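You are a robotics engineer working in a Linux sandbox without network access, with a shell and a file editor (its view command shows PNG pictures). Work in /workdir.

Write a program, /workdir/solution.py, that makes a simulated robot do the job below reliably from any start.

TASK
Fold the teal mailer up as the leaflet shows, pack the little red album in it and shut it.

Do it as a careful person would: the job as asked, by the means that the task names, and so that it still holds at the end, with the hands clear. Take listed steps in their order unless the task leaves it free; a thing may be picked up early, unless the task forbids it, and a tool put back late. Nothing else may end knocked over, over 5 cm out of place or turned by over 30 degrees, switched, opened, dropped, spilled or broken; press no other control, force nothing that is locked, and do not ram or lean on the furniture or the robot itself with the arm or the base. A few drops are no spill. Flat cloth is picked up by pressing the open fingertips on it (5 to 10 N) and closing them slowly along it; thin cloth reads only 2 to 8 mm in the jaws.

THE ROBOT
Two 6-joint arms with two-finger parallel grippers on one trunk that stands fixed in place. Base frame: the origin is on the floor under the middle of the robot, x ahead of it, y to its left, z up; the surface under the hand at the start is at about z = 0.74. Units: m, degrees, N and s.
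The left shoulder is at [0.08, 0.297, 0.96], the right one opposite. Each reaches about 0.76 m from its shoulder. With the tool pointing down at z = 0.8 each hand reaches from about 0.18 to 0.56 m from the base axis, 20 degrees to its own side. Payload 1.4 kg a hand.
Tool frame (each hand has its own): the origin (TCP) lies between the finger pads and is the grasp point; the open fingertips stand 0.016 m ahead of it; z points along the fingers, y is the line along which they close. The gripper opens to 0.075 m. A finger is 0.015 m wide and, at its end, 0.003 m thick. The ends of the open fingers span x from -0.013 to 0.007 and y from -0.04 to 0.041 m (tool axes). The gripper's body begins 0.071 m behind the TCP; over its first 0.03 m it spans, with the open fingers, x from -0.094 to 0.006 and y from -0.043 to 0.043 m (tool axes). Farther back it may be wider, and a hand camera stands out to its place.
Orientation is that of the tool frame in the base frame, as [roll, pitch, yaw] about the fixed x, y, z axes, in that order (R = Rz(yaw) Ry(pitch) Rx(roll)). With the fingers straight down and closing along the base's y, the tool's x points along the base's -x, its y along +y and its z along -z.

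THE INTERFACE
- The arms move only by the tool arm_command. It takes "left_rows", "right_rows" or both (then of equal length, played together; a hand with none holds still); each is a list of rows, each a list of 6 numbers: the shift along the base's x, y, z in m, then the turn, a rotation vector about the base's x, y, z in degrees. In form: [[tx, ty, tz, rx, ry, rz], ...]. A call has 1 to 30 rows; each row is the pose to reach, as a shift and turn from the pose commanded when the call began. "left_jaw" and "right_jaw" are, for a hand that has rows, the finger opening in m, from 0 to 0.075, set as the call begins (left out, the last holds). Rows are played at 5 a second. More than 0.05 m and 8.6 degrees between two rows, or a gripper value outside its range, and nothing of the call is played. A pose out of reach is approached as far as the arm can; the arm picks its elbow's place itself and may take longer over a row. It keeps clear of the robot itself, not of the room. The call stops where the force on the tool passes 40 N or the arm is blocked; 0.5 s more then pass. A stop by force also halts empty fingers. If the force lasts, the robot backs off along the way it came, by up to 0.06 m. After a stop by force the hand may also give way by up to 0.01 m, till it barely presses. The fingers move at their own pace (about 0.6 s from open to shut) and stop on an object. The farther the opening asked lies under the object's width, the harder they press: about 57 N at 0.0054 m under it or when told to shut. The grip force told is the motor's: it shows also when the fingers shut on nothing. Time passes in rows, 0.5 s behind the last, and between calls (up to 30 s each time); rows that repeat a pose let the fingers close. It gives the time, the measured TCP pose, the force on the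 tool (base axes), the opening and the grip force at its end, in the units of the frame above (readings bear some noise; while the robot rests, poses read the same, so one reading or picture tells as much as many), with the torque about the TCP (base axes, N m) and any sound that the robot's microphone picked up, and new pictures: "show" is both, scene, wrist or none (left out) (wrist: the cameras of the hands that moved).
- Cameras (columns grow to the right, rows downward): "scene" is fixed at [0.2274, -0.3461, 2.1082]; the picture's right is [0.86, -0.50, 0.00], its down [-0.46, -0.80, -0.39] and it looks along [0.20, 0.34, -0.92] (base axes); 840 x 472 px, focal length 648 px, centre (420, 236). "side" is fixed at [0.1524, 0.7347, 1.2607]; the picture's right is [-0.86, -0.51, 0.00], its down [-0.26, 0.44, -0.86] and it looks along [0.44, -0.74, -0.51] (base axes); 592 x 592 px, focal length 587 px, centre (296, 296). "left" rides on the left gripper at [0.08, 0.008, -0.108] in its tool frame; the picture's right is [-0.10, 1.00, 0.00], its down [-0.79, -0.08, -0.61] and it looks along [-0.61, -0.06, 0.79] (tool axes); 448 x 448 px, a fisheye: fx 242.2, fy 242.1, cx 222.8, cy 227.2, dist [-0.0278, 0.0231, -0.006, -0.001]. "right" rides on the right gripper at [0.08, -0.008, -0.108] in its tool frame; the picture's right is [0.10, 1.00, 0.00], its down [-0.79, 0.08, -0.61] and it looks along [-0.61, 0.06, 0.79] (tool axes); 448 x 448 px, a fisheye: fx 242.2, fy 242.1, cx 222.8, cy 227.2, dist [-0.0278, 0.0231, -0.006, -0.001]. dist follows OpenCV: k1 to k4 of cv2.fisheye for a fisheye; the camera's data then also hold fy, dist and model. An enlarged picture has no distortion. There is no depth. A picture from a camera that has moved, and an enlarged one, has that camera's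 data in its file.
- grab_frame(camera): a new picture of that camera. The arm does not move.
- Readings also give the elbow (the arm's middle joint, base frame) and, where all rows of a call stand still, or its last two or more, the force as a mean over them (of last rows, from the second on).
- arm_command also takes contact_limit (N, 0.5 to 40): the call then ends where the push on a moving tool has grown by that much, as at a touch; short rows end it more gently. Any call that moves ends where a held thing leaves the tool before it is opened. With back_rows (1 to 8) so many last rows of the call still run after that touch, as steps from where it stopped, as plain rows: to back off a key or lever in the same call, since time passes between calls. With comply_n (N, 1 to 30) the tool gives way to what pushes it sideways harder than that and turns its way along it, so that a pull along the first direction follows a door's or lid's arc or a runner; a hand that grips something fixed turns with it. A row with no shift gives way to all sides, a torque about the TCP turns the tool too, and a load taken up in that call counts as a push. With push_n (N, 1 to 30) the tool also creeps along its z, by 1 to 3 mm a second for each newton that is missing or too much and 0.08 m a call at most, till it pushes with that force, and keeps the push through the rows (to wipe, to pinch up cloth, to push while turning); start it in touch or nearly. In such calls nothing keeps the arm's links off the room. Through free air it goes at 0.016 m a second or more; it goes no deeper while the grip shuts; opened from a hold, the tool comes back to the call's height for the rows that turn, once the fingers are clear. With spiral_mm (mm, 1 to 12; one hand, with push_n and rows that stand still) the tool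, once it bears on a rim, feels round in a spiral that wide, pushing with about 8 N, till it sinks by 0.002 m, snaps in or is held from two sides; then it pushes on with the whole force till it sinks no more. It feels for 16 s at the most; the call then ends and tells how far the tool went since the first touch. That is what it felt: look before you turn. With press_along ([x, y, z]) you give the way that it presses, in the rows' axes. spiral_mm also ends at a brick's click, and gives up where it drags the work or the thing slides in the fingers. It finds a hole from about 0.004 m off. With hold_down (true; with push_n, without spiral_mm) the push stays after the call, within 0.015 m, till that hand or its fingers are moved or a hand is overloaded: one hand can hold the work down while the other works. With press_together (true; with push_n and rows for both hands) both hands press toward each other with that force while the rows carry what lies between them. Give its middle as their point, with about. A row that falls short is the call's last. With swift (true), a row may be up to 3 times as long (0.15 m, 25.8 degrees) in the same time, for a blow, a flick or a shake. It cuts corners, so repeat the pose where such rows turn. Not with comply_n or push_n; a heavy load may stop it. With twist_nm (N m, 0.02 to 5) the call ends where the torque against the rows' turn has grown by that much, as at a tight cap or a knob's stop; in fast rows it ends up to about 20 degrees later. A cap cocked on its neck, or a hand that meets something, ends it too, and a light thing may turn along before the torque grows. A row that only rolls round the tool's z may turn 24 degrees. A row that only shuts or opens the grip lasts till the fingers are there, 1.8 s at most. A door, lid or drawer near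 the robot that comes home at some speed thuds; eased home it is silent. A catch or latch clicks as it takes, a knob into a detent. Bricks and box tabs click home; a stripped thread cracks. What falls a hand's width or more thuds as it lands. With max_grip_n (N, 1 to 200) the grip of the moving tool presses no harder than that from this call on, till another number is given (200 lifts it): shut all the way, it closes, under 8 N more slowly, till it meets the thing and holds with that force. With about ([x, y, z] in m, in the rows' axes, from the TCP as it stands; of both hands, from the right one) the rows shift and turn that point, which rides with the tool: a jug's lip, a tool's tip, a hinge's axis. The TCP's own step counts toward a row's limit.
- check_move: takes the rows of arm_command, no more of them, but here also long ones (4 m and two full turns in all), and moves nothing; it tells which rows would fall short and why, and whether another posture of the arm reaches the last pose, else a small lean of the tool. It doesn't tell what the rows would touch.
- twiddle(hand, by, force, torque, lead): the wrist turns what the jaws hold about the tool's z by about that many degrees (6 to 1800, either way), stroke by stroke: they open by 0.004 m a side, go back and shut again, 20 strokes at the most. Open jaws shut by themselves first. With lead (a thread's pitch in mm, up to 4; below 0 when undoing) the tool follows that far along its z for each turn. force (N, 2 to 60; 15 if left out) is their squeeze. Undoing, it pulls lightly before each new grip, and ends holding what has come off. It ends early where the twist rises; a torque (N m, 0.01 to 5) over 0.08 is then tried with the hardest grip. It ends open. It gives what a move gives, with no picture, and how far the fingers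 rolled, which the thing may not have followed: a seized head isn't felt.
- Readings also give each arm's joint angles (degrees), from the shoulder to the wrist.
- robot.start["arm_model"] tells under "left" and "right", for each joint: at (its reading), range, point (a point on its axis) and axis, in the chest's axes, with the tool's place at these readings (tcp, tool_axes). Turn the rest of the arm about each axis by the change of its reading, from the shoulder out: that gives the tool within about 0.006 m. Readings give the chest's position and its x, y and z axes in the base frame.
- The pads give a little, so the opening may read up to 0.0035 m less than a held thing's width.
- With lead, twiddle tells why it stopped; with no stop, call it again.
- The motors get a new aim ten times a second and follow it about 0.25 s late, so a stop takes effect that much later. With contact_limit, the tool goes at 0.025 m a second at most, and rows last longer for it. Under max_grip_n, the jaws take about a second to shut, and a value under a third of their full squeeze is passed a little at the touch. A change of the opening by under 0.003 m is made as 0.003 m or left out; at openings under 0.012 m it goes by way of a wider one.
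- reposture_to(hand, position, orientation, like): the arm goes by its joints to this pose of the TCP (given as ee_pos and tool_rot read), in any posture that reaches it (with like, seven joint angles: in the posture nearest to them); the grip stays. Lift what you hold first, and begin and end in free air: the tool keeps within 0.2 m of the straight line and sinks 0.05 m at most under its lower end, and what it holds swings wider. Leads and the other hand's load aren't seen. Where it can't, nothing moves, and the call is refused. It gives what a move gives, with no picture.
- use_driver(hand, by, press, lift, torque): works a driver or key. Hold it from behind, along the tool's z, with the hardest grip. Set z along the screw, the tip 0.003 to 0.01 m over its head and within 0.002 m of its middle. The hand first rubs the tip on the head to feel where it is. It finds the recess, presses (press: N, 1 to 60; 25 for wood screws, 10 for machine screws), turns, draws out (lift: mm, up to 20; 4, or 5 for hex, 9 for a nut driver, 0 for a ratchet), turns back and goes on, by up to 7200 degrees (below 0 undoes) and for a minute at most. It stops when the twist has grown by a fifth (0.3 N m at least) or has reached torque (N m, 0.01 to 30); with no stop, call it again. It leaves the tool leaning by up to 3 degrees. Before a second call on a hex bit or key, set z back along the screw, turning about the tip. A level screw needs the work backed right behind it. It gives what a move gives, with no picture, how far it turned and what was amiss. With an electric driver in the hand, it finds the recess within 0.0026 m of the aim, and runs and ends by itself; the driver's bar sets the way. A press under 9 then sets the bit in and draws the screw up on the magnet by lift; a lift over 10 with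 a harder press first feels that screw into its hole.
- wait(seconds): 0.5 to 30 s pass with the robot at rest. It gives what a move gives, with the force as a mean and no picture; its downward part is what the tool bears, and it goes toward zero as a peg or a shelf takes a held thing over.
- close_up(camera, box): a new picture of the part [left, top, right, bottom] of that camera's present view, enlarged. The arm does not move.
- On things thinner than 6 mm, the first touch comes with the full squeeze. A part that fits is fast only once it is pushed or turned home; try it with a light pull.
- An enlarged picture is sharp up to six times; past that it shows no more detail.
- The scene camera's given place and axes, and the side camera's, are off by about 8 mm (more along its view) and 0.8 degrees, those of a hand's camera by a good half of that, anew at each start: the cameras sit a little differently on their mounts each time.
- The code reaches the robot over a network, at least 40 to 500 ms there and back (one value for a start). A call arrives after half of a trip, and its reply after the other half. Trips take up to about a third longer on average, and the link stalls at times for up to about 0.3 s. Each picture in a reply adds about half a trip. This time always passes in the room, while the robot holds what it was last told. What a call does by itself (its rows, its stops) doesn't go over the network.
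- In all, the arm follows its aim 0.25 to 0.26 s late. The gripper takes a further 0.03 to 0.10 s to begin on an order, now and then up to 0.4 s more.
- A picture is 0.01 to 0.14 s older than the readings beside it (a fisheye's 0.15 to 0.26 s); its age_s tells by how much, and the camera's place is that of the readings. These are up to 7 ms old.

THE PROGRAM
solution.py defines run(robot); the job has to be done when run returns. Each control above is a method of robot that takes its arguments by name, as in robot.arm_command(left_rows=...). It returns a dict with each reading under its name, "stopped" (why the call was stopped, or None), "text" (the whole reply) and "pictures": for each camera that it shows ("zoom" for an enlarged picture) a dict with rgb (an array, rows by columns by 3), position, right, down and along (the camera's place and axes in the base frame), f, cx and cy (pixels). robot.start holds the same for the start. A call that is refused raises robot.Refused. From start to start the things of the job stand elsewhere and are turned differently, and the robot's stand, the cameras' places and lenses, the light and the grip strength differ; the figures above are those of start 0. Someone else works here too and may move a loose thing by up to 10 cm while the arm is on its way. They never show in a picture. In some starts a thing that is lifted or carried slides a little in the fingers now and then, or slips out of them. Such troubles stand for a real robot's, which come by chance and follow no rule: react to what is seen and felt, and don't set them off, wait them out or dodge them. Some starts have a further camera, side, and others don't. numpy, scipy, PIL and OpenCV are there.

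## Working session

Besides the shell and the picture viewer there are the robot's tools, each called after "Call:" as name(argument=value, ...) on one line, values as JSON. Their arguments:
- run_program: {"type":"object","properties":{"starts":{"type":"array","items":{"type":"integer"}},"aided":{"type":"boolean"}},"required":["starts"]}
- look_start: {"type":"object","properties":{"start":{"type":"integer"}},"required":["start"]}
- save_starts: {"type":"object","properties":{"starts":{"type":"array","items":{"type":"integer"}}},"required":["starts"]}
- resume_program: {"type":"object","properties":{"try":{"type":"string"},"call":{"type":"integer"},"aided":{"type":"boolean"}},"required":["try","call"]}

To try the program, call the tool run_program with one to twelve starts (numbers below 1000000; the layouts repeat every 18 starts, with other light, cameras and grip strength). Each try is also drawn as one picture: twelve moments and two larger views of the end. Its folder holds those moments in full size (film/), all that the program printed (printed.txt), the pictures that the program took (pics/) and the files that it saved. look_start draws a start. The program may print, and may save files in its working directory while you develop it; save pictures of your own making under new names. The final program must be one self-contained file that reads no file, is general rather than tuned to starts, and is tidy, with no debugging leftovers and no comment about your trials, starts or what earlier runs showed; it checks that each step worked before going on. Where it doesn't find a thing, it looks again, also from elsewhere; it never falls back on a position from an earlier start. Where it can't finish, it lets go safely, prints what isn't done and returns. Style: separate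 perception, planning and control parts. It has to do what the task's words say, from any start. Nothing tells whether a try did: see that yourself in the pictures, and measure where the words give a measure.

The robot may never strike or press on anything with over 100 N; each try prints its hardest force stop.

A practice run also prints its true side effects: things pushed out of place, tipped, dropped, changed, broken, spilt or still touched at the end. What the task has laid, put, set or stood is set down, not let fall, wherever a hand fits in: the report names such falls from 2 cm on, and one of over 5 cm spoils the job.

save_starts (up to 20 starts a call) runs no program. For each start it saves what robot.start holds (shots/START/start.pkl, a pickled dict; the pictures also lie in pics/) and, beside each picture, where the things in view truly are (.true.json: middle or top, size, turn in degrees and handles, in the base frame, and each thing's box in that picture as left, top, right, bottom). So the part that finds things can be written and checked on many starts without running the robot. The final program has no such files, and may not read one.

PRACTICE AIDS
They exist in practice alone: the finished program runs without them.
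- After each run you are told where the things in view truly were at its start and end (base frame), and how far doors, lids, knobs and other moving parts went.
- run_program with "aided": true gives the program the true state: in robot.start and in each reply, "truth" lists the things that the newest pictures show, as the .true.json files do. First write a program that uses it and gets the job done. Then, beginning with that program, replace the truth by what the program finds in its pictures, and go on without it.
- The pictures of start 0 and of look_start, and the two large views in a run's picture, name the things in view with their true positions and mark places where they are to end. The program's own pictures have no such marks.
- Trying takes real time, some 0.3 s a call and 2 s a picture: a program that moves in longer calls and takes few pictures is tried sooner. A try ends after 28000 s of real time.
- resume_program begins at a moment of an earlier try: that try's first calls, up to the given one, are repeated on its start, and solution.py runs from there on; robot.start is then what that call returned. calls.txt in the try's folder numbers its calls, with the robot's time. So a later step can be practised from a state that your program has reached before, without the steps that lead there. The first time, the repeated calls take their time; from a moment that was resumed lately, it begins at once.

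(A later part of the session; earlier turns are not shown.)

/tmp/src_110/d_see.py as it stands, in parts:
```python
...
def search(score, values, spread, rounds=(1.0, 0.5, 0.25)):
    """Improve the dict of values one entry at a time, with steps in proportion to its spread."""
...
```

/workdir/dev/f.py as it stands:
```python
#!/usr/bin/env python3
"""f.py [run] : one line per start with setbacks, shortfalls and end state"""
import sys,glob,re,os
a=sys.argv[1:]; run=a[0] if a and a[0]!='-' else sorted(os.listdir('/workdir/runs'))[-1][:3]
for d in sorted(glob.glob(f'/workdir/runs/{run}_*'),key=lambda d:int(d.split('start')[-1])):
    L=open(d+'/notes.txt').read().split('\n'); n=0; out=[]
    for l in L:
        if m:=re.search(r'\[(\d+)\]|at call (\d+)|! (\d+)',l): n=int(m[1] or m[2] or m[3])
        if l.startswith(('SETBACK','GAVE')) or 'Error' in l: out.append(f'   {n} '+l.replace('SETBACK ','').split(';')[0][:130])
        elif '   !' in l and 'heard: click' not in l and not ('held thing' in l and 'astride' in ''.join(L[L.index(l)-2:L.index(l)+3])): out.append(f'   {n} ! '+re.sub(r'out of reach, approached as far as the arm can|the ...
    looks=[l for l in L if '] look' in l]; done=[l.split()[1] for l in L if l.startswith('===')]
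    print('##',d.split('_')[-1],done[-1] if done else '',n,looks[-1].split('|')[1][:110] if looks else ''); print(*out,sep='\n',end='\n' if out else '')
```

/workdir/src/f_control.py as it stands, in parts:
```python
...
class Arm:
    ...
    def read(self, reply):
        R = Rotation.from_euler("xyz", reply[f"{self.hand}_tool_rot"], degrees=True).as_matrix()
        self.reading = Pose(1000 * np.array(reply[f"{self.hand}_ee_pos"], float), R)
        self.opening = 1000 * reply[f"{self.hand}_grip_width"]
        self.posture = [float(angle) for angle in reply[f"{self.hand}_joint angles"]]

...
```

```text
truly, at the end (base frame, m): teal mailer middle [0.42, 0.008, 0.741], turned -51.0 degrees; little red album middle [0.443, -0.007, 0.754], turned -141.0 degrees; teal mailer inside top [0.423, 0.01, 0.743], turned -51.0 degrees; teal mailer left wall top middle [0.363, 0.078, 0.795], turned to 85.6 degrees (shut 90.0, open 0.0); teal mailer left back ear middle [0.388, 0.098, 0.766], turned to 89.5 degrees (shut 90.0, open 0.0); teal mailer left outer wall middle [0.361, 0.08, 0.768], turned to 89.5 degrees (shut 90.0, open 0.0); teal mailer left inner wall middle [0.365, 0.075, 0.769], turned to 93.6 degrees (shut 90.0, open 0.0); teal mailer left lid wing middle [0.368, 0.072, 0.773], turned to 88.8 degrees (shut 90.0, open 0.0); mailer leaflet middle [0.61, 0.527, 0.873], turned -46.0 degrees; teal mailer left front ear middle [0.337, 0.057, 0.767], turned to 89.5 degrees (shut 90.0, open 0.0); teal mailer right front ear middle [0.451, -0.083, 0.767], turned to 89.5 degrees (shut 90.0, open 0.0); teal mailer front wall middle [0.374, -0.03, 0.768], turned to 89.6 degrees (shut 90.0, open 0.0); teal mailer tuck flap middle [0.376, -0.028, 0.767], turned to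 88.1 degrees (shut 90.0, open 0.0); teal mailer right wall top middle [0.477, -0.062, 0.795], turned to 86.4 degrees (shut 90.0, open 0.0); teal mailer right outer wall middle [0.479, -0.065, 0.768], turned to 89.5 degrees (shut 90.0, open 0.0); teal mailer right lid wing middle [0.472, -0.056, 0.773], turned to 88.8 degrees (shut 90.0, open 0.0)
truly, parts that move: teal mailer back wall turns from 90 (shut) to 0 (open) degrees: -0 at the start, -0 to 92.3 on the way, 90.9 at the end; teal mailer lid turns from 90 (shut) to 0 (open) degrees: -0 at the start, -0 to 91.4 on the way, 91.4 at the end; teal mailer right back ear turns from 90 (shut) to 0 (open) degrees: 0 at the start, -1.1 to 143.4 on the way, 89.5 at the end; teal mailer right lid wing turns from 90 (shut) to 0 (open) degrees: 0 at the start, -1.4 to 95.2 on the way, 88.8 at the end; teal mailer left lid wing turns from 90 (shut) to 0 (open) degrees: 0 at the start, -2.8 to 96.5 on the way, 88.8 at the end; teal mailer left back ear turns from 90 (shut) to 0 (open) degrees: 0 at the start, -10.3 to 152.2 on the way, 89.5 at the end; teal mailer tuck flap turns from 90 (shut) to 0 (open) degrees: -0 at the start, -18.2 to 137.6 on the way, 88.1 at the end; teal mailer right outer wall turns from 90 (shut) to 0 (open) degrees: -0 at the start, -1.1 to 90.5 on the way, 89.5 at the end

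start 106: the program ran to its end; ended at 638 s after 369 calls; force stops 0; side effects: none; picture: runs/111_start106/film.png
truly, at the start (base frame, m): teal mailer middle [0.414, 0.163, 0.741], turned -96.0 degrees; little red album middle [0.651, -0.02, 0.751], turned 111.0 degrees; teal mailer inside top [0.418, 0.163, 0.743], turned -96.0 degrees; teal mailer left front ear middle [0.343, 0.288, 0.741], turned to -0.0 degrees (shut 90.0, open 0.0); teal mailer left outer wall middle [0.427, 0.283, 0.741], turned to -0.0 degrees (shut 90.0, open 0.0); teal mailer left wall top middle [0.431, 0.312, 0.741], turned to 0.0 degrees (shut 90.0, open 0.0); teal mailer front wall middle [0.329, 0.173, 0.741], turned to 0.0 degrees (shut 90.0, open 0.0); teal mailer left inner wall middle [0.434, 0.342, 0.741], turned to 0.0 degrees (shut 90.0, open 0.0); teal mailer left back ear middle [0.511, 0.269, 0.741], turned to 0.0 degrees (shut 90.0, open 0.0); teal mailer back wall middle [0.499, 0.154, 0.741], turned to -0.0 degrees (shut 90.0, open 0.0); teal mailer right front ear middle [0.317, 0.058, 0.741], turned to -0.0 degrees (shut 90.0, open 0.0); teal mailer right outer wall middle [0.401, 0.044, 0.741], turned to -0.0 degrees (shut 90.0, open 0.0); teal mailer left lid wing middle [0.595, 0.245, 0.741], turned to 0.0 degrees (shut 90.0, open 0.0); teal mailer lid middle [0.582, 0.144, 0.741], turned to -0.0 degrees (shut 90.0, open 0.0); teal mailer right wall top middle [0.397, 0.015, 0.741], turned to 0.0 degrees (shut 90.0, open 0.0); teal mailer right back ear middle [0.485, 0.039, 0.741], turned to 0.0 degrees (shut 90.0, open 0.0)
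truly, at the end (base frame, m): teal mailer middle [0.376, 0.028, 0.741], turned -93.0 degrees; little red album middle [0.606, -0.184, 0.751], turned 99.0 degrees; teal mailer inside top [0.38, 0.028, 0.743], turned -93.0 degrees; teal mailer left wall top middle [0.383, 0.153, 0.787], turned to 47.9 degrees (shut 90.0, open 0.0); teal mailer left inner wall middle [0.382, 0.127, 0.796], turned to 67.4 degrees (shut 90.0, open 0.0); teal mailer right inner wall middle [0.366, -0.15, 0.743], turned to -0.0 degrees (shut 90.0, open 0.0); teal mailer left front ear middle [0.344, 0.122, 0.77], turned to 85.3 degrees (shut 90.0, open 0.0); teal mailer left outer wall middle [0.382, 0.138, 0.763], turned to 52.2 degrees (shut 90.0, open 0.0); teal mailer left lid wing middle [0.456, 0.125, 0.852], turned to 1.2 degrees (shut 90.0, open 0.0); teal mailer right wall top middle [0.368, -0.121, 0.742], turned to 0.4 degrees (shut 90.0, open 0.0); teal mailer right front ear middle [0.307, -0.084, 0.766], turned to -0.6 degrees (shut 90.0, open 0.0); teal mailer left back ear middle [0.418, 0.117, 0.77], turned to 87.9 degrees (shut 90.0, open 0.0); teal mailer right outer wall middle [0.37, -0.091, 0.742], turned to 0.6 degrees (shut 90.0, open 0.0); teal mailer right lid wing middle [0.445, -0.077, 0.852], turned to 0.8 degrees (shut 90.0, open 0.0); teal mailer right back ear middle [0.433, -0.091, 0.766], turned to -0.8 degrees (shut 90.0, open 0.0); teal mailer front wall middle [0.314, 0.032, 0.767], turned to 81.5 degrees (shut 90.0, open 0.0)
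truly, parts that move: teal mailer left front ear turns from 90 (shut) to 0 (open) degrees: -0 at the start, -11.8 to 145.7 on the way, 85.3 at the end; teal mailer left outer wall turns from 90 (shut) to 0 (open) degrees: -0 at the start, -0 to 90.5 on the way, 52.2 at the end; teal mailer left wall top turns from 90 (shut) to 0 (open) degrees: 0 at the start, 0 to 91.2 on the way, 47.9 at the end; teal mailer front wall turns from 90 (shut) to 0 (open) degrees: 0 at the start, 0 to 140.3 on the way, 81.5 at the end; teal mailer left inner wall turns from 90 (shut) to 0 (open) degrees: 0 at the start, -1.3 to 118.8 on the way, 67.4 at the end; teal mailer left back ear turns from 90 (shut) to 0 (open) degrees: 0 at the start, -10.2 to 154.4 on the way, 87.9 at the end; teal mailer back wall turns from 90 (shut) to 0 (open) degrees: -0 at the start, -0 to 140.9 on the way, 81.7 at the end; teal mailer right front ear turns from 90 (shut) to 0 (open) degrees: -0 at the start, -11.8 to -0 on the way, -0.6 at the end

start 107: the program ran to its end; ended at 934 s after 604 calls; force stops 0; side effects: none; picture: runs/111_start107/film.png
truly, at the start (base frame, m): teal mailer middle [0.338, 0.124, 0.741], turned -61.0 degrees; little red album middle [0.368, -0.132, 0.751], turned 30.0 degrees; teal mailer inside top [0.342, 0.126, 0.743], turned -61.0 degrees; teal mailer left outer wall middle [0.281, 0.23, 0.741], turned to -0.0 degrees (shut 90.0, open 0.0); teal mailer left front ear middle [0.209, 0.186, 0.741], turned to -0.0 degrees (shut 90.0, open 0.0); teal mailer left wall top middle [0.266, 0.256, 0.741], turned to 0.0 degrees (shut 90.0, open 0.0); teal mailer front wall middle [0.264, 0.083, 0.741], turned to 0.0 degrees (shut 90.0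, open 0.0); teal mailer left inner wall middle [0.252, 0.282, 0.741], turned to 0.0 degrees (shut 90.0, open 0.0); teal mailer left back ear middle [0.357, 0.266, 0.741], turned to 0.0 degrees (shut 90.0, open 0.0); teal mailer back wall middle [0.413, 0.166, 0.741], turned to -0.0 degrees (shut 90.0, open 0.0); teal mailer right outer wall middle [0.396, 0.019, 0.741], turned to -0.0 degrees (shut 90.0, open 0.0); teal mailer left lid wing middle [0.44, 0.295, 0.741], turned to 0.0 degrees (shut 90.0, open 0.0); teal mailer right front ear middle [0.32, -0.018, 0.741], turned to -0.0 degrees (shut 90.0, open 0.0); teal mailer lid middle [0.487, 0.206, 0.741], turned to -0.0 degrees (shut 90.0, open 0.0); teal mailer right back ear middle [0.468, 0.063, 0.741], turned to 0.0 degrees (shut 90.0, open 0.0); teal mailer right wall top middle [0.41, -0.007, 0.741], turned to 0.0 degrees (shut 90.0, open 0.0)
truly, at the end (base frame, m): teal mailer middle [0.418, 0.018, 0.741], turned -48.0 degrees; little red album middle [0.44, 0.006, 0.754], turned 42.0 degrees; teal mailer inside top [0.421, 0.021, 0.743], turned -48.0 degrees; teal mailer left wall top middle [0.358, 0.085, 0.795], turned to 85.4 degrees (shut 90.0, open 0.0); teal mailer left back ear middle [0.382, 0.107, 0.766], turned to 89.5 degrees (shut 90.0, open 0.0); teal mailer left outer wall middle [0.355, 0.088, 0.768], turned to 89.5 degrees (shut 90.0, open 0.0); teal mailer left inner wall middle [0.36, 0.082, 0.769], turned to 93.8 degrees (shut 90.0, open 0.0); teal mailer left lid wing middle [0.363, 0.079, 0.773], turned to 88.8 degrees (shut 90.0, open 0.0); teal mailer left front ear middle [0.333, 0.063, 0.767], turned to 89.5 degrees (shut 90.0, open 0.0); teal mailer right front ear middle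 [0.454, -0.071, 0.767], turned to 89.5 degrees (shut 90.0, open 0.0); teal mailer back wall middle [0.462, 0.057, 0.768], turned to 90.9 degrees (shut 90.0, open 0.0); teal mailer front wall middle [0.374, -0.021, 0.768], turned to 89.6 degrees (shut 90.0, open 0.0); teal mailer lid middle [0.419, 0.019, 0.792], turned to 91.4 degrees (shut 90.0, open 0.0); teal mailer tuck flap middle [0.376, -0.019, 0.767], turned to 88.1 degrees (shut 90.0, open 0.0); teal mailer right wall top middle [0.478, -0.049, 0.795], turned to 89.0 degrees (shut 90.0, open 0.0); teal mailer right outer wall middle [0.481, -0.051, 0.768], turned to 89.5 degrees (shut 90.0, open 0.0)
truly, parts that move: teal mailer left outer wall turns from 90 (shut) to 0 (open) degrees: -0 at the start, -0 to 90.5 on the way, 89.5 at the end; teal mailer left front ear turns from 90 (shut) to 0 (open) degrees: -0 at the start, -11.5 to 147.9 on the way, 89.5 at the end; teal mailer left wall top turns from 90 (shut) to 0 (open) degrees: 0 at the start, 0 to 93.7 on the way, 85.4 at the end; teal mailer front wall turns from 90 (shut) to 0 (open) degrees: 0 at the start, 0 to 140.1 on the way, 89.6 at the end; teal mailer left inner wall turns from 90 (shut) to 0 (open) degrees: 0 at the start, -1.4 to 111.1 on the way, 93.8 at the end; teal mailer left back ear turns from 90 (shut) to 0 (open) degrees: 0 at the start, -11.6 to 156.2 on the way, 89.5 at the end; teal mailer back wall turns from 90 (shut) to 0 (open) degrees: -0 at the start, -0 to 92.3 on the way, 90.9 at the end; teal mailer right outer wall turns from 90 (shut) to 0 (open) degrees: -0 at the start, -1.2 to 90.5 on the way, 89.5 at the end

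start 108: the program ran to its end; ended at 1090 s after 578 calls; force stops 0; side effects: none; picture: runs/111_start108/film.png
truly, at the start (base frame, m): teal mailer middle [0.379, 0.133, 0.741], turned -105.0 degrees; little red album middle [0.526, -0.137, 0.751], turned -45.0 degrees; teal mailer inside top [0.383, 0.132, 0.743], turned -105.0 degrees; teal mailer front wall middle [0.297, 0.156, 0.741], turned to 0.0 degrees (shut 90.0, open 0.0); teal mailer left front ear middle [0.328, 0.267, 0.741], turned to -0.0 degrees (shut 90.0, open 0.0); teal mailer left outer wall middle [0.41, 0.249, 0.741], turned to -0.0 degrees (shut 90.0, open 0.0); teal mailer left wall top middle [0.418, 0.278, 0.741], turned to 0.0 degrees (shut 90.0, open 0.0); teal mailer left inner wall middle [0.426, 0.306, 0.741], turned to 0.0 degrees (shut 90.0, open 0.0); teal mailer back wall middle [0.462, 0.111, 0.741], turned to -0.0 degrees (shut 90.0, open 0.0); teal mailer left back ear middle [0.491, 0.223, 0.741], turned to 0.0 degrees (shut 90.0, open 0.0); teal mailer right front ear middle [0.267, 0.044, 0.741], turned to -0.0 degrees (shut 90.0, open 0.0); teal mailer right outer wall middle [0.347, 0.018, 0.741], turned to -0.0 degrees (shut 90.0, open 0.0); teal mailer right wall top middle [0.339, -0.011, 0.741], turned to 0.0 degrees (shut 90.0, open 0.0); teal mailer right back ear middle [0.43, 0.0, 0.741], turned to 0.0 degrees (shut 90.0, open 0.0); teal mailer lid middle [0.542, 0.089, 0.741], turned to -0.0 degrees (shut 90.0, open 0.0); teal mailer left lid wing middle [0.571, 0.186, 0.741], turned to 0.0 degrees (shut 90.0, open 0.0)
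truly, at the end (base frame, m): teal mailer middle [0.445, 0.031, 0.741], turned -49.0 degrees; little red album middle [0.465, 0.018, 0.754], turned 40.0 degrees; teal mailer inside top [0.448, 0.033, 0.743], turned -49.0 degrees; teal mailer left wall top middle [0.386, 0.099, 0.795], turned to 87.0 degrees (shut 90.0, open 0.0); teal mailer left back ear middle [0.411, 0.12, 0.766], turned to 89.5 degrees (shut 90.0, open 0.0); teal mailer left outer wall middle [0.384, 0.101, 0.768], turned to 89.5 degrees (shut 90.0, open 0.0); teal mailer left inner wall middle [0.389, 0.096, 0.769], turned to 92.2 degrees (shut 90.0, open 0.0); teal mailer left lid wing middle [0.391, 0.093, 0.773], turned to 88.8 degrees (shut 90.0, open 0.0); teal mailer left front ear middle [0.361, 0.077, 0.767], turned to 89.5 degrees (shut 90.0, open 0.0); teal mailer back wall middle [0.49, 0.069, 0.768], turned to 90.9 degrees (shut 90.0, open 0.0); teal mailer lid middle [0.446, 0.031, 0.792], turned to 91.4 degrees (shut 90.0, open 0.0); teal mailer right front ear middle [0.479, -0.059, 0.767], turned to 89.5 degrees (shut 90.0, open 0.0); teal mailer front wall middle [0.401, -0.008, 0.768], turned to 89.6 degrees (shut 90.0, open 0.0); teal mailer tuck flap middle [0.403, -0.006, 0.767], turned to 88.0 degrees (shut 90.0, open 0.0)
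truly, parts that move: teal mailer front wall turns from 90 (shut) to 0 (open) degrees: 0 at the start, 0 to 140.5 on the way, 89.6 at the end; teal mailer left front ear turns from 90 (shut) to 0 (open) degrees: -0 at the start, -12.3 to 143.7 on the way, 89.5 at the end; teal mailer left outer wall turns from 90 (shut) to 0 (open) degrees: -0 at the start, -0 to 90.5 on the way, 89.5 at the end; teal mailer left wall top turns from 90 (shut) to 0 (open) degrees: 0 at the start, 0 to 98.4 on the way, 87 at the end; teal mailer left inner wall turns from 90 (shut) to 0 (open) degrees: 0 at the start, -1.5 to 110.4 on the way, 92.2 at the end; teal mailer back wall turns from 90 (shut) to 0 (open) degrees: -0 at the start, -0 to 92.3 on the way, 90.9 at the end; teal mailer left back ear turns from 90 (shut) to 0 (open) degrees: 0 at the start, -9.3 to 152.8 on the way, 89.5 at the end; teal mailer right front ear turns from 90 (shut) to 0 (open) degrees: -0 at the start, -12.3 to 134.1 on the way, 89.5 at the end

start 109: the program ran to its end; ended at 845 s after 595 calls; force stops 0; side effects: none; picture: runs/111_start109/film.png
truly, at the start (base frame, m): teal mailer middle [0.286, 0.099, 0.741], turned -66.0 degrees; little red album middle [0.543, -0.035, 0.751], turned -164.0 degrees; teal mailer inside top [0.29, 0.101, 0.743], turned -66.0 degrees; teal mailer left back ear middle [0.317, 0.239, 0.741], turned to 0.0 degrees (shut 90.0, open 0.0); teal mailer back wall middle [0.365, 0.133, 0.741], turned to -0.0 degrees (shut 90.0, open 0.0); teal mailer left lid wing middle [0.402, 0.26, 0.741], turned to 0.0 degrees (shut 90.0, open 0.0); teal mailer left outer wall middle [0.238, 0.209, 0.741], turned to -0.0 degrees (shut 90.0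, open 0.0); teal mailer lid middle [0.441, 0.167, 0.741], turned to -0.0 degrees (shut 90.0, open 0.0); teal mailer left wall top middle [0.226, 0.236, 0.741], turned to 0.0 degrees (shut 90.0, open 0.0); teal mailer left inner wall middle [0.214, 0.263, 0.741], turned to 0.0 degrees (shut 90.0, open 0.0); teal mailer tuck flap middle [0.515, 0.199, 0.741], turned to -0.0 degrees (shut 90.0, open 0.0); teal mailer left front ear middle [0.163, 0.171, 0.741], turned to -0.0 degrees (shut 90.0, open 0.0); teal mailer right back ear middle [0.41, 0.027, 0.741], turned to 0.0 degrees (shut 90.0, open 0.0); teal mailer front wall middle [0.208, 0.065, 0.741], turned to 0.0 degrees (shut 90.0, open 0.0); teal mailer right lid wing middle [0.484, 0.075, 0.741], turned to 0.0 degrees (shut 90.0, open 0.0); teal mailer right outer wall middle [0.335, -0.011, 0.741], turned to -0.0 degrees (shut 90.0, open 0.0)
truly, at the end (base frame, m): teal mailer middle [0.422, 0.009, 0.741], turned -48.0 degrees; little red album middle [0.447, -0.006, 0.754], turned -139.0 degrees; teal mailer inside top [0.425, 0.011, 0.743], turned -48.0 degrees; teal mailer left wall top middle [0.361, 0.076, 0.795], turned to 84.4 degrees (shut 90.0, open 0.0); teal mailer left back ear middle [0.386, 0.098, 0.766], turned to 89.5 degrees (shut 90.0, open 0.0); teal mailer left outer wall middle [0.359, 0.078, 0.768], turned to 89.5 degrees (shut 90.0, open 0.0); teal mailer left inner wall middle [0.364, 0.073, 0.769], turned to 94.8 degrees (shut 90.0, open 0.0); teal mailer left lid wing middle [0.367, 0.07, 0.773], turned to 88.8 degrees (shut 90.0, open 0.0); mailer leaflet middle [0.634, 0.506, 0.873], turned -46.0 degrees; teal mailer right front ear middle [0.457, -0.081, 0.767], turned to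 89.5 degrees (shut 90.0, open 0.0); teal mailer front wall middle [0.378, -0.031, 0.768], turned to 89.5 degrees (shut 90.0, open 0.0); teal mailer tuck flap middle [0.38, -0.029, 0.767], turned to 88.2 degrees (shut 90.0, open 0.0); teal mailer back wall middle [0.465, 0.048, 0.768], turned to 91.0 degrees (shut 90.0, open 0.0); teal mailer right wall top middle [0.482, -0.058, 0.794], turned to 92.5 degrees (shut 90.0, open 0.0); teal mailer lid middle [0.422, 0.009, 0.792], turned to 91.3 degrees (shut 90.0, open 0.0); teal mailer right outer wall middle [0.484, -0.061, 0.768], turned to 89.5 degrees (shut 90.0, open 0.0)
truly, parts that move: teal mailer left back ear turns from 90 (shut) to 0 (open) degrees: 0 at the start, -10.5 to 155.6 on the way, 89.5 at the end; teal mailer back wall turns from 90 (shut) to 0 (open) degrees: -0 at the start, -0 to 92.3 on the way, 91 at the end; teal mailer left lid wing turns from 90 (shut) to 0 (open) degrees: 0 at the start, -2.5 to 97.3 on the way, 88.8 at the end; teal mailer left outer wall turns from 90 (shut) to 0 (open) degrees: -0 at the start, -0 to 90.5 on the way, 89.5 at the end; teal mailer lid turns from 90 (shut) to 0 (open) degrees: -0 at the start, -2.2 to 91.3 on the way, 91.3 at the end; teal mailer left wall top turns from 90 (shut) to 0 (open) degrees: 0 at the start, 0 to 98.5 on the way, 84.4 at the end; teal mailer left inner wall turns from 90 (shut) to 0 (open) degrees: 0 at the start, -1.6 to 111.4 on the way, 94.8 at the end; teal mailer tuck flap turns from 90 (shut) to 0 (open) degrees: -0 at the start, -16.4 to 141.4 on the way, 88.2 at the end

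start 110: the program ran to its end; ended at 1089 s after 706 calls; force stops 0; side effects: none; picture: runs/111_start110/film.png
truly, at the start (base frame, m): teal mailer middle [0.348, 0.107, 0.741], turned -29.0 degrees; little red album middle [0.642, -0.091, 0.751], turned -81.0 degrees; teal mailer inside top [0.35, 0.111, 0.743], turned -29.0 degrees; teal mailer back wall middle [0.389, 0.182, 0.741], turned to -0.0 degrees (shut 90.0, open 0.0); teal mailer left back ear middle [0.286, 0.236, 0.741], turned to 0.0 degrees (shut 90.0, open 0.0); teal mailer left outer wall middle [0.243, 0.164, 0.741], turned to -0.0 degrees (shut 90.0, open 0.0); teal mailer lid middle [0.429, 0.256, 0.741], turned to -0.0 degrees (shut 90.0, open 0.0); teal mailer left lid wing middle [0.341, 0.306, 0.741], turned to 0.0 degrees (shut 90.0, open 0.0); teal mailer left wall top middle [0.216, 0.179, 0.741], turned to 0.0 degrees (shut 90.0, open 0.0); teal mailer left inner wall middle [0.191, 0.193, 0.741], turned to 0.0 degrees (shut 90.0, open 0.0); teal mailer right back ear middle [0.49, 0.126, 0.741], turned to 0.0 degrees (shut 90.0, open 0.0); teal mailer front wall middle [0.307, 0.032, 0.741], turned to 0.0 degrees (shut 90.0, open 0.0); teal mailer left front ear middle [0.206, 0.088, 0.741], turned to -0.0 degrees (shut 90.0, open 0.0); teal mailer right lid wing middle [0.519, 0.209, 0.741], turned to 0.0 degrees (shut 90.0, open 0.0); teal mailer right outer wall middle [0.453, 0.05, 0.741], turned to -0.0 degrees (shut 90.0, open 0.0); teal mailer tuck flap middle [0.467, 0.327, 0.741], turned to -0.0 degrees (shut 90.0, open 0.0)
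truly, at the end (base frame, m): teal mailer middle [0.418, 0.02, 0.741], turned -47.0 degrees; little red album middle [0.437, 0.006, 0.754], turned 41.0 degrees; teal mailer inside top [0.421, 0.022, 0.743], turned -47.0 degrees; teal mailer left wall top middle [0.357, 0.086, 0.795], turned to 86.3 degrees (shut 90.0, open 0.0); teal mailer left back ear middle [0.381, 0.108, 0.766], turned to 89.5 degrees (shut 90.0, open 0.0); teal mailer left outer wall middle [0.354, 0.089, 0.768], turned to 89.5 degrees (shut 90.0, open 0.0); teal mailer left inner wall middle [0.359, 0.083, 0.769], turned to 92.9 degrees (shut 90.0, open 0.0); teal mailer left lid wing middle [0.362, 0.08, 0.773], turned to 88.8 degrees (shut 90.0, open 0.0); teal mailer left front ear middle [0.332, 0.064, 0.767], turned to 89.5 degrees (shut 90.0, open 0.0); teal mailer right front ear middle [0.454, -0.069, 0.767], turned to 89.5 degrees (shut 90.0, open 0.0); teal mailer front wall middle [0.374, -0.02, 0.768], turned to 89.4 degrees (shut 90.0, open 0.0); teal mailer back wall middle [0.461, 0.059, 0.768], turned to 91.1 degrees (shut 90.0, open 0.0); teal mailer tuck flap middle [0.376, -0.018, 0.767], turned to 88.3 degrees (shut 90.0, open 0.0); teal mailer right wall top middle [0.479, -0.047, 0.795], turned to 87.4 degrees (shut 90.0, open 0.0); teal mailer lid middle [0.418, 0.02, 0.792], turned to 91.2 degrees (shut 90.0, open 0.0); teal mailer right outer wall middle [0.481, -0.049, 0.768], turned to 89.5 degrees (shut 90.0, open 0.0)
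truly, parts that move: teal mailer back wall turns from 90 (shut) to 0 (open) degrees: -0 at the start, -0 to 92.3 on the way, 91.1 at the end; teal mailer left back ear turns from 90 (shut) to 0 (open) degrees: 0 at the start, -10.1 to 152 on the way, 89.5 at the end; teal mailer left outer wall turns from 90 (shut) to 0 (open) degrees: -0 at the start, -0 to 90.5 on the way, 89.5 at the end; teal mailer lid turns from 90 (shut) to 0 (open) degrees: -0 at the start, -0.1 to 91.2 on the way, 91.2 at the end; teal mailer left lid wing turns from 90 (shut) to 0 (open) degrees: 0 at the start, -3.3 to 95 on the way, 88.8 at the end; teal mailer left wall top turns from 90 (shut) to 0 (open) degrees: 0 at the start, -0.2 to 95.3 on the way, 86.3 at the end; teal mailer left inner wall turns from 90 (shut) to 0 (open) degrees: 0 at the start, -0.6 to 112 on the way, 92.9 at the end; teal mailer right back ear turns from 90 (shut) to 0 (open) degrees: 0 at the start, -0.9 to 139.2 on the way, 89.5 at the end

start 111: the program ran to its end; ended at 981 s after 667 calls; force stops 0; side effects: none; picture: runs/111_start111/film.png
truly, at the start (base frame, m): teal mailer middle [0.402, 0.168, 0.741], turned -118.0 degrees; little red album middle [0.428, -0.156, 0.751], turned 89.0 degrees; teal mailer inside top [0.405, 0.166, 0.743], turned -118.0 degrees; teal mailer right inner wall middle [0.316, 0.01, 0.741], turned to 0.0 degrees (shut 90.0, open 0.0); teal mailer right wall top middle [0.33, 0.036, 0.741], turned to 0.0 degrees (shut 90.0, open 0.0); teal mailer front wall middle [0.327, 0.208, 0.741], turned to 0.0 degrees (shut 90.0, open 0.0); teal mailer right back ear middle [0.42, 0.026, 0.741], turned to 0.0 degrees (shut 90.0, open 0.0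); teal mailer right outer wall middle [0.344, 0.062, 0.741], turned to -0.0 degrees (shut 90.0, open 0.0); teal mailer left front ear middle [0.383, 0.31, 0.741], turned to -0.0 degrees (shut 90.0, open 0.0); teal mailer right front ear middle [0.272, 0.106, 0.741], turned to -0.0 degrees (shut 90.0, open 0.0); teal mailer right lid wing middle [0.504, -0.003, 0.741], turned to 0.0 degrees (shut 90.0, open 0.0); teal mailer left outer wall middle [0.459, 0.273, 0.741], turned to -0.0 degrees (shut 90.0, open 0.0); teal mailer left wall top middle [0.473, 0.3, 0.741], turned to 0.0 degrees (shut 90.0, open 0.0); teal mailer back wall middle [0.477, 0.127, 0.741], turned to -0.0 degrees (shut 90.0, open 0.0); teal mailer left inner wall middle [0.487, 0.325, 0.741], turned to 0.0 degrees (shut 90.0, open 0.0); teal mailer left back ear middle [0.531, 0.23, 0.741], turned to 0.0 degrees (shut 90.0, open 0.0)
truly, at the end (base frame, m): teal mailer middle [0.409, 0.107, 0.741], turned -69.0 degrees; little red album middle [0.495, -0.119, 0.751], turned 180.0 degrees; teal mailer inside top [0.413, 0.108, 0.743], turned -69.0 degrees; teal mailer left lid wing middle [0.427, 0.222, 0.853], turned to 1.1 degrees (shut 90.0, open 0.0); teal mailer left wall top middle [0.376, 0.191, 0.795], turned to 83.4 degrees (shut 90.0, open 0.0); teal mailer left outer wall middle [0.375, 0.194, 0.768], turned to 89.5 degrees (shut 90.0, open 0.0); teal mailer left front ear middle [0.345, 0.178, 0.767], turned to 89.5 degrees (shut 90.0, open 0.0); teal mailer left inner wall middle [0.378, 0.187, 0.769], turned to 95.7 degrees (shut 90.0, open 0.0); teal mailer left back ear middle [0.407, 0.203, 0.767], turned to 89.5 degrees (shut 90.0, open 0.0); teal mailer tuck flap middle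 [0.464, 0.128, 0.932], turned to 0.3 degrees (shut 90.0, open 0.0); teal mailer lid middle [0.464, 0.128, 0.852], turned to -0.0 degrees (shut 90.0, open 0.0); teal mailer front wall middle [0.354, 0.085, 0.768], turned to 89.5 degrees (shut 90.0, open 0.0); teal mailer back wall middle [0.464, 0.128, 0.768], turned to 90.1 degrees (shut 90.0, open 0.0); teal mailer right wall top middle [0.442, 0.023, 0.794], turned to 90.9 degrees (shut 90.0, open 0.0)
truly, parts that move: teal mailer right inner wall turns from 90 (shut) to 0 (open) degrees: 0 at the start, 0 to 106.7 on the way, 88.3 at the end; teal mailer right wall top turns from 90 (shut) to 0 (open) degrees: 0 at the start, 0 to 98.8 on the way, 90.9 at the end; teal mailer front wall turns from 90 (shut) to 0 (open) degrees: 0 at the start, 0 to 136.8 on the way, 89.5 at the end; teal mailer right back ear turns from 90 (shut) to 0 (open) degrees: 0 at the start, -1 to 148 on the way, 89.5 at the end; teal mailer right outer wall turns from 90 (shut) to 0 (open) degrees: -0 at the start, -1 to 90.5 on the way, 89.5 at the end; teal mailer left front ear turns from 90 (shut) to 0 (open) degrees: -0 at the start, -4.6 to 141.2 on the way, 89.5 at the end; teal mailer right front ear turns from 90 (shut) to 0 (open) degrees: -0 at the start, -4.6 to 136.7 on the way, 89.5 at the end; teal mailer right lid wing turns from 90 (shut) to 0 (open) degrees: 0 at the start, 0 to 13.8 on the way, 8.8 at the end
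```

```bash
cd /workdir; python dev/f.py
```

```text
## start100 recover 615  dxy=[0 0] dyaw=1 tilt=0 b=90 lt=85(+5) rw=12 f=90 ri=87(+3)
   459 pack_album the album is not in the mailer
   525 pack_album the mailer was moved
   590 pack_album the album did not lie still
   613 pack_album the mailer was moved
   615 GAVE UP the mailer was moved at call 615
## start101 press_lid 613  dxy=[-1  2] dyaw=-0 tilt=0 f=90 b=91 lw=89 l=91 t=88
## start102 press_lid 685  dxy=[0 2] dyaw=0 tilt=0 lt=82(+8) li=97(-7) f=89(+7) b=91 lw=89 l=91 t=88
   581 overfold_tuck the tuck flap did not stay folded
## start103 raise 367  dxy=[0 1] dyaw=-0 tilt=0 lfe=87 lo=52 f=82 lt=48(+6) li=67(+9) lbe=86 b=82
   261 fold_left_wall the left wall's tabs did not click home
   295 fold_left_wall the left wall's tabs did not click home
   320 ! stopped in row 6 (left hand): the held thing left the tool
   330 fold_left_wall the left wall's tabs did not click home
   364 fold_left_wall the left wall's tabs did not click home
   367 GAVE UP the left wall's tabs did not click home at call 367
## start104 press_lid 591  dxy=[1 2] dyaw=-0 tilt=0 f=90(+5) b=91 lw=89 l=91(+3) t=88
## start105 press_lid 770  dxy=[-1 -1] dyaw=-0 tilt=0 rw=89(-18) lw=89 t=88(+12) rt=86(+4) f=90 lt=86(+4) li=94(-4)
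   601 overfold_tuck the tuck flap did not stay folded
   665 overfold_tuck the tuck flap did not stay folded
## start106 raise 363  dxy=[1 0] dyaw=1 tilt=0 lfe=86 lo=52 lt=48(+6) f=81 li=67(-3) lbe=86(-9) b=82
   259 fold_left_wall the left wall's tabs did not click home
   293 fold_left_wall the left wall's tabs did not click home
   326 fold_left_wall the left wall's tabs did not click home
   360 fold_left_wall the left wall's tabs did not click home
   363 GAVE UP the left wall's tabs did not click home at call 363
## start107 press_lid 604  dxy=[0 2] dyaw=0 tilt=0 lt=85(+5) f=90 li=94(-4) b=91 lw=89 l=91(-3) t=88(+12)
## start108 press_lid 578  dxy=[1 1] dyaw=-0 tilt=0 f=90 lt=87(+3) b=91 l=91 lw=89 t=88(+12)
## start109 press_lid 595  dxy=[1 1] dyaw=0 tilt=0 b=91 lw=89(-4) l=91 lt=84(+6) li=95(-5) t=88(+12) f=90
## start110 press_lid 706  dxy=[-1  1] dyaw=-1 tilt=0 b=91 l=91 lw=89(-3) lt=86(+4) f=89 t=88
   600 overfold_tuck the tuck flap did not stay folded
## start111 set_mailer_aside 664  dxy=[0 1] dyaw=1 tilt=0 f=90 rw=9 lt=83(+7) b=90
   374 ! stopped in row 2 (right hand): the held thing left the tool
   460 pack_album the album is not in the mailer
   527 pack_album the mailer was moved
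   595 pack_album the album is not in the mailer
   662 pack_album the mailer was moved
   664 GAVE UP the mailer was moved at call 664
```

```bash
cd /workdir; for s in 100 111; do sed -n '/=== set_mailer_aside/,/=== recover/p' runs/111_start$s/notes.txt | head -42 | sed -E 's/array|np.float64//g; s/ +/ /g' | cut -c1-130 | grep -v "^ \[[0-9]*\] album (\[" | head -16; done; for s in 103 106 104 101; do sed -n '/=== raise/,/SETBACK\|seat/p' runs/111_start$s/notes.txt | head -13 | grep -E "down|squeeze|lever|click" | sed -E 's/ +/ /g' | cut -c1-110 | paste - - ; done
```

```text
=== set_mailer_aside done at call 417
 [419] album (([ 603., -179., 751.]), 8) (([3.2, 3.3]), 1)
 [425] album (([ 605., -181., 751.]), 8) (([5.4, 0.8]), 1)
 [431] album (([ 509., -132., 751.]), 17) (([4. , 3.1]), 2)
 [437] album (([ 507., -133., 751.]), 16) (([2.1, 2.2]), 1)
 [440] album r [221 119 9] e=[0 1 1] F=[0 2 4] w=55.5
 [445] look [386 88] -89 z1 p-0 r0 n621 b14 | dxy=[0 1] dyaw=0 tilt=0 b=89 lt=86(+4) rw=12 f=89 ri=87(+3)
 [447] down r [ 7 10 10] e=[ 2 5 -7] F=[1 0 5] w=56.2
 [454] look [393 111] -80 z1 p-0 r-0 n146 b67 | dxy=[ 27 -142] dyaw=-1 tilt=0 lt=86(+4) rw=11(+4) ri=87(+3)
 [458] look [366 253] -78 z2 p-0 r0 n739 b7 | dxy=[-1 -1] dyaw=0 tilt=0 lt=86(+4) rw=11 ri=87(+3)
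 [459] album (([394., 79., 754.]), -2) (([-1.5, 0.9]), 1)
 album in box (([176., -7., 12.]), (-13.943953156093116))
SETBACK pack_album the album is not in the mailer
 [466] look [366 252] -78 z1 p-0 r0 n709 b7 | dxy=[ 0 -1] dyaw=0 tilt=0 b=90 lt=86(+4) rw=11 f=89
=== recover done at call 466
=== set_mailer_aside done at call 490
=== set_mailer_aside done at call 417
 [419] album (([ 609., -178., 751.]), 81) (([-6.6, -4. ]), -1)
 [425] album (([ 614., -178., 751.]), 81) (([-1.6, -4.2]), -1)
 [431] album (([ 502., -130., 751.]), -90) (([-3.9, -1.3]), 0)
 [436] album (([ 503., -131., 751.]), 88) (([-3. , -2.8]), -2)
 [441] album r [216 118 10] e=[0 2 2] F=[ 0 -2 2] w=55.6
 [446] look [385 86] -90 z1 p-0 r0 n711 b5 | dxy=[0 1] dyaw=0 tilt=0 f=89 rw=9 lt=85(+5) b=89
 [448] down r [ 6 14 14] e=[ 1 9 -3] F=[0 0 6] w=55.7
 [455] look [401 136] -63 z1 p-1 r-0 n46 b56 | dxy=[ 36 -117] dyaw=16 tilt=0 rw=8 lt=85(+5) li=94(-4) lw=1(+4)
 [459] look [364 252] -78 z1 p-1 r0 n702 b9 | dxy=[-1 0] dyaw=1 tilt=0 rw=8(+3) lt=85(+5) li=94(-4) lw=1(+3)
 [460] album (([397., 75., 754.]), 0) (([-3.7, 3.2]), -1)
 album in box (([180., -3., 13.]), (-11.772369424506678))
SETBACK pack_album the album is not in the mailer
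 [467] look [364 252] -78 z1 p-1 r0 n701 b6 | dxy=[-1 0] dyaw=1 tilt=0 f=89 rw=8(+5) lt=85(+5) b=90(-4) li=94(-4) l=1(+6) lw=1(+4)
=== recover done at call 467
=== set_mailer_aside done at call 491
 [252] down l [-73 -7 19] e=[3 6 4] F=[-2 -2 2] w=42.3	 [253] peek down: lfe=90 lo=90 f=87 lt=92 li=46 lbe=94 b=85
 [254] squeeze l [-87 -7 22] e=[1 5 5] F=[-1 1 4] w=8.5	 [255] peek squeeze: lfe=90 lo=90 f=87 lt=68 li=112 lbe=90 b=83
 [256] lever l [-89 -10 17] e=[0 3 2] F=[-4 1 16] w=14.3	 [257] peek lever: lfe=90 lo=90 f=87 lt=74 li=106 lbe=90 b=83
 [258] lever l [-89 -10 16] e=[1 2 1] F=[-5 1 21] w=14.3	 [259] peek lever: lfe=90 lo=90 f=87 lt=75 li=106 lbe=90 b=83
 [260] lever l [-90 -14 13] e=[-1 -1 -3] F=[-4 2 25] w=14.5	 [261] peek lever: lfe=90 lo=90 f=87 lt=76 li=104 lbe=90 b=83
 [250] down l [-76 -5 19] e=[0 7 4] F=[-1 -2 2] w=42.1	 [251] peek down: lfe=90 lo=90 lt=91 f=87 li=48 lbe=92 b=85
 [252] squeeze l [-89 -6 20] e=[-1 6 4] F=[-2 2 2] w=8.8	 [253] peek squeeze: lfe=90 lo=90 lt=69 f=87 li=111 lbe=90 b=83
 [254] lever l [-93 -8 17] e=[-3 4 2] F=[-5 1 15] w=15.1	 [255] peek lever: lfe=90 lo=90 lt=78 f=87 li=102 lbe=90 b=84
 [256] lever l [-93 -8 17] e=[-3 4 2] F=[-3 3 21] w=15.1	 [257] peek lever: lfe=90 lo=90 lt=79 f=87 li=102 lbe=90 b=84
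 [258] lever l [-95 -12 13] e=[-5 1 -2] F=[-5 2 27] w=15.0	 [259] peek lever: lfe=90 lo=90 lt=79 f=87 li=102 lbe=90 b=84
 [241] down l [-75 -5 21] e=[1 8 4] F=[-2 -1 3] w=42.1	 [242] peek down: lfe=90 lt=96 lo=90 li=42 lbe=92 f=86 b=86
 [243] squeeze l [-89 -5 23] e=[-1 7 5] F=[-1 0 2] w=8.6	 [244] peek squeeze: lfe=90 lt=68 lo=90 li=112 lbe=90 f=86 b=86
 ! 245 ['heard: click, click']	 [245] lever l [-92 -7 21] e=[-3 6 4] F=[-5 0 19] w=15.1
 [246] peek lever: lfe=90 lt=80 lo=90 li=100 lbe=90 f=86 b=86	
 [268] down l [-75 -7 19] e=[1 5 3] F=[-3 -2 2] w=42.1	 [269] peek down: lfe=90 lo=90 lt=94 f=86 li=45 lbe=93 b=86
 [270] squeeze l [-89 -7 20] e=[-1 5 3] F=[-2 0 1] w=8.6	 [271] peek squeeze: lfe=90 lo=90 lt=68 f=86 li=112 lbe=90 b=85
 ! 272 ['heard: click, click']	 [272] lever l [-91 -9 16] e=[-1 3 0] F=[-5 1 17] w=14.8
 [273] peek lever: lfe=90 lo=90 lt=80 f=86 li=101 lbe=90 b=85	
```

```bash
cd /workdir; python - <<'E'
import glob,re
for d in sorted(glob.glob('runs/11[01]_*'))+sorted(glob.glob('runs/101_*')):
    L=open(d+'/notes.txt').read().split('\n')
    i=[k for k,l in enumerate(L) if l.startswith('=== fold_back_wall')]
    if not i: continue
    j=next(k for k,l in enumerate(L) if 'peek lever' in l or 'fell short' in l and k>i[0])
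    out=[]
    for l in L[i[0]-1:j+1]:
        m=re.search(r' b=(\d+)',l.split('|')[-1])
        tag=re.search(r'peek (\w+)',l)
        if m: out.append((tag[1][:3] if tag else '')+m[1])
        if 'click' in l: out.append('CLICK')
    print(d[5:],*out)
E
sed -n '/SETBACK pack_album the mailer was moved/,/SETBACK pack_album the album did not/p' runs/111_start100/notes.txt | sed -E 's/array|np.float64//g; s/ +/ /g' | cut -c1-110 | head -20
```

```text
110_start11 82 82 82 82 66 nud92 83 82 82 ove82 mid84 dow86 squ83 CLICK lev84
110_start12 81 81 81 81 68 nud92 83 82 82 ove82 mid83 dow85 squ85 CLICK lev85
110_start13 81 81 81 81 66 nud92 83 82 82 ove82 mid84 dow85 squ86 CLICK lev86
110_start15 81 81 80 80 66 nud92 83 82 82 ove83 mid84 dow86 squ83 lev84
110_start2 81 81 81 81 71 nud92 83 82 82 ove83 mid85 dow86 squ86 CLICK lev86
110_start8 82 82 82 82 68 nud92 83 82 82 ove83 mid84 dow85 squ84 CLICK lev84
111_start100 81 81 81 81 69 nud92 83 82 82 ove83 mid84 dow86 squ84 CLICK lev84
111_start101 82 82 82 82 69 nud92 83 82 82 ove82 mid84 dow86 squ85 CLICK lev85
111_start102 82 82 82 82 67 nud92 83 82 82 ove83 mid84 dow85 squ84 CLICK lev84
111_start103 81 81 81 81 68 nud92 82 82 81 ove82 mid84 dow85 squ83 lev83
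111_start104 81 81 81 81 69 83 81 81 ove82 mid83 dow86 squ86 CLICK lev86
111_start105 81 81 81 81 68 nud92 83 82 82 ove83 mid84 dow85 squ84 CLICK lev85
111_start106 82 82 82 82 69 nud92 83 81 81 ove82 mid83 dow85 squ83 lev84
111_start107 82 82 82 82 69 nud92 83 82 82 ove82 mid84 dow85 squ84 CLICK lev84
111_start108 81 81 81 81 69 nud92 82 82 82 ove83 mid84 dow86 squ84 CLICK lev84
111_start109 82 82 82 82 65 nud92 83 82 82 ove82 mid83 dow86 squ86 CLICK lev86
111_start110 82 82 82 82 69 nud92 83 82 82 ove83 mid84 dow85 squ86 CLICK lev86
111_start111 81 81 81 81 66 nud92 83 82 82 ove83 mid84 dow86 squ83 CLICK lev84
101_start1 82 82 82 82 68 nud92 83 83 82 ove83 mid84 dow86 squ86 CLICK lev86
101_start10 82 82 82 82 66 nud92 82 82 82 ove82 mid84 dow87 squ87 CLICK lev87
101_start11 82 82 82 82 68 nud92 83 82 82 ove83 mid84 dow86 squ86 CLICK
101_start4 82 82 82 82 67 nud92 83 82 82 ove82 mid84 dow86 squ86 CLICK lev86
101_start7 82 82 82 82 69 nud92 83 82 82 ove83 mid84 dow85 squ85 CLICK lev85
SETBACK pack_album the mailer was moved
 [534] look [417 92] -71 z1 p-0 r0 n559 b14 | dxy=[-1 2] dyaw=1 tilt=0 b=90 lt=85(+5) t=0(+16) li=94(-4) f=89
=== recover done at call 534
 [542] look [418 93] -71 z1 p0 r0 n635 b4 | dxy=[0 2] dyaw=1 tilt=0 b=90 lw=1(+4) lt=85(+5) t=0(+8) li=94(-4) 
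 [550] look [395 32] -84 z-1 p-0 r-0 n438 b10 | dxy=[ 2 -3] dyaw=0 tilt=0 b=90 lt=85(+5) li=95(-5) f=89 ri=87(
 [558] look [384 88] -90 z1 p-0 r0 n679 b12 | dxy=[0 1] dyaw=0 tilt=0 b=90 lw=1(+4) lt=85(+5) t=0(+5) rw=11(+5
=== set_mailer_aside done at call 558
 [563] look [383 88] -90 z1 p-0 r0 n807 b11 | dxy=[0 1] dyaw=0 tilt=0 b=90 lw=1(+4) lt=85(+5) rw=11(+4) li=94(
 [564] album None 
 album in box None
 [566] album (([ 494., -126., 751.]), -2) (([2.9, 2.3]), 0)
 [572] album (([ 493., -130., 751.]), -2) (([ 2.4, -1.8]), 0)
 [577] album (([ 493., -126., 751.]), -1) (([2., 2.]), 1)
 [583] album (([ 494., -130., 751.]), -2) (([ 3.7, -2.5]), 0)
 [590] album (([ 493., -126., 751.]), -2) (([2.4, 2.2]), 0)
SETBACK pack_album the album did not lie still
SETBACK pack_album the mailer was moved
GAVE UP the mailer was moved at call 615
```

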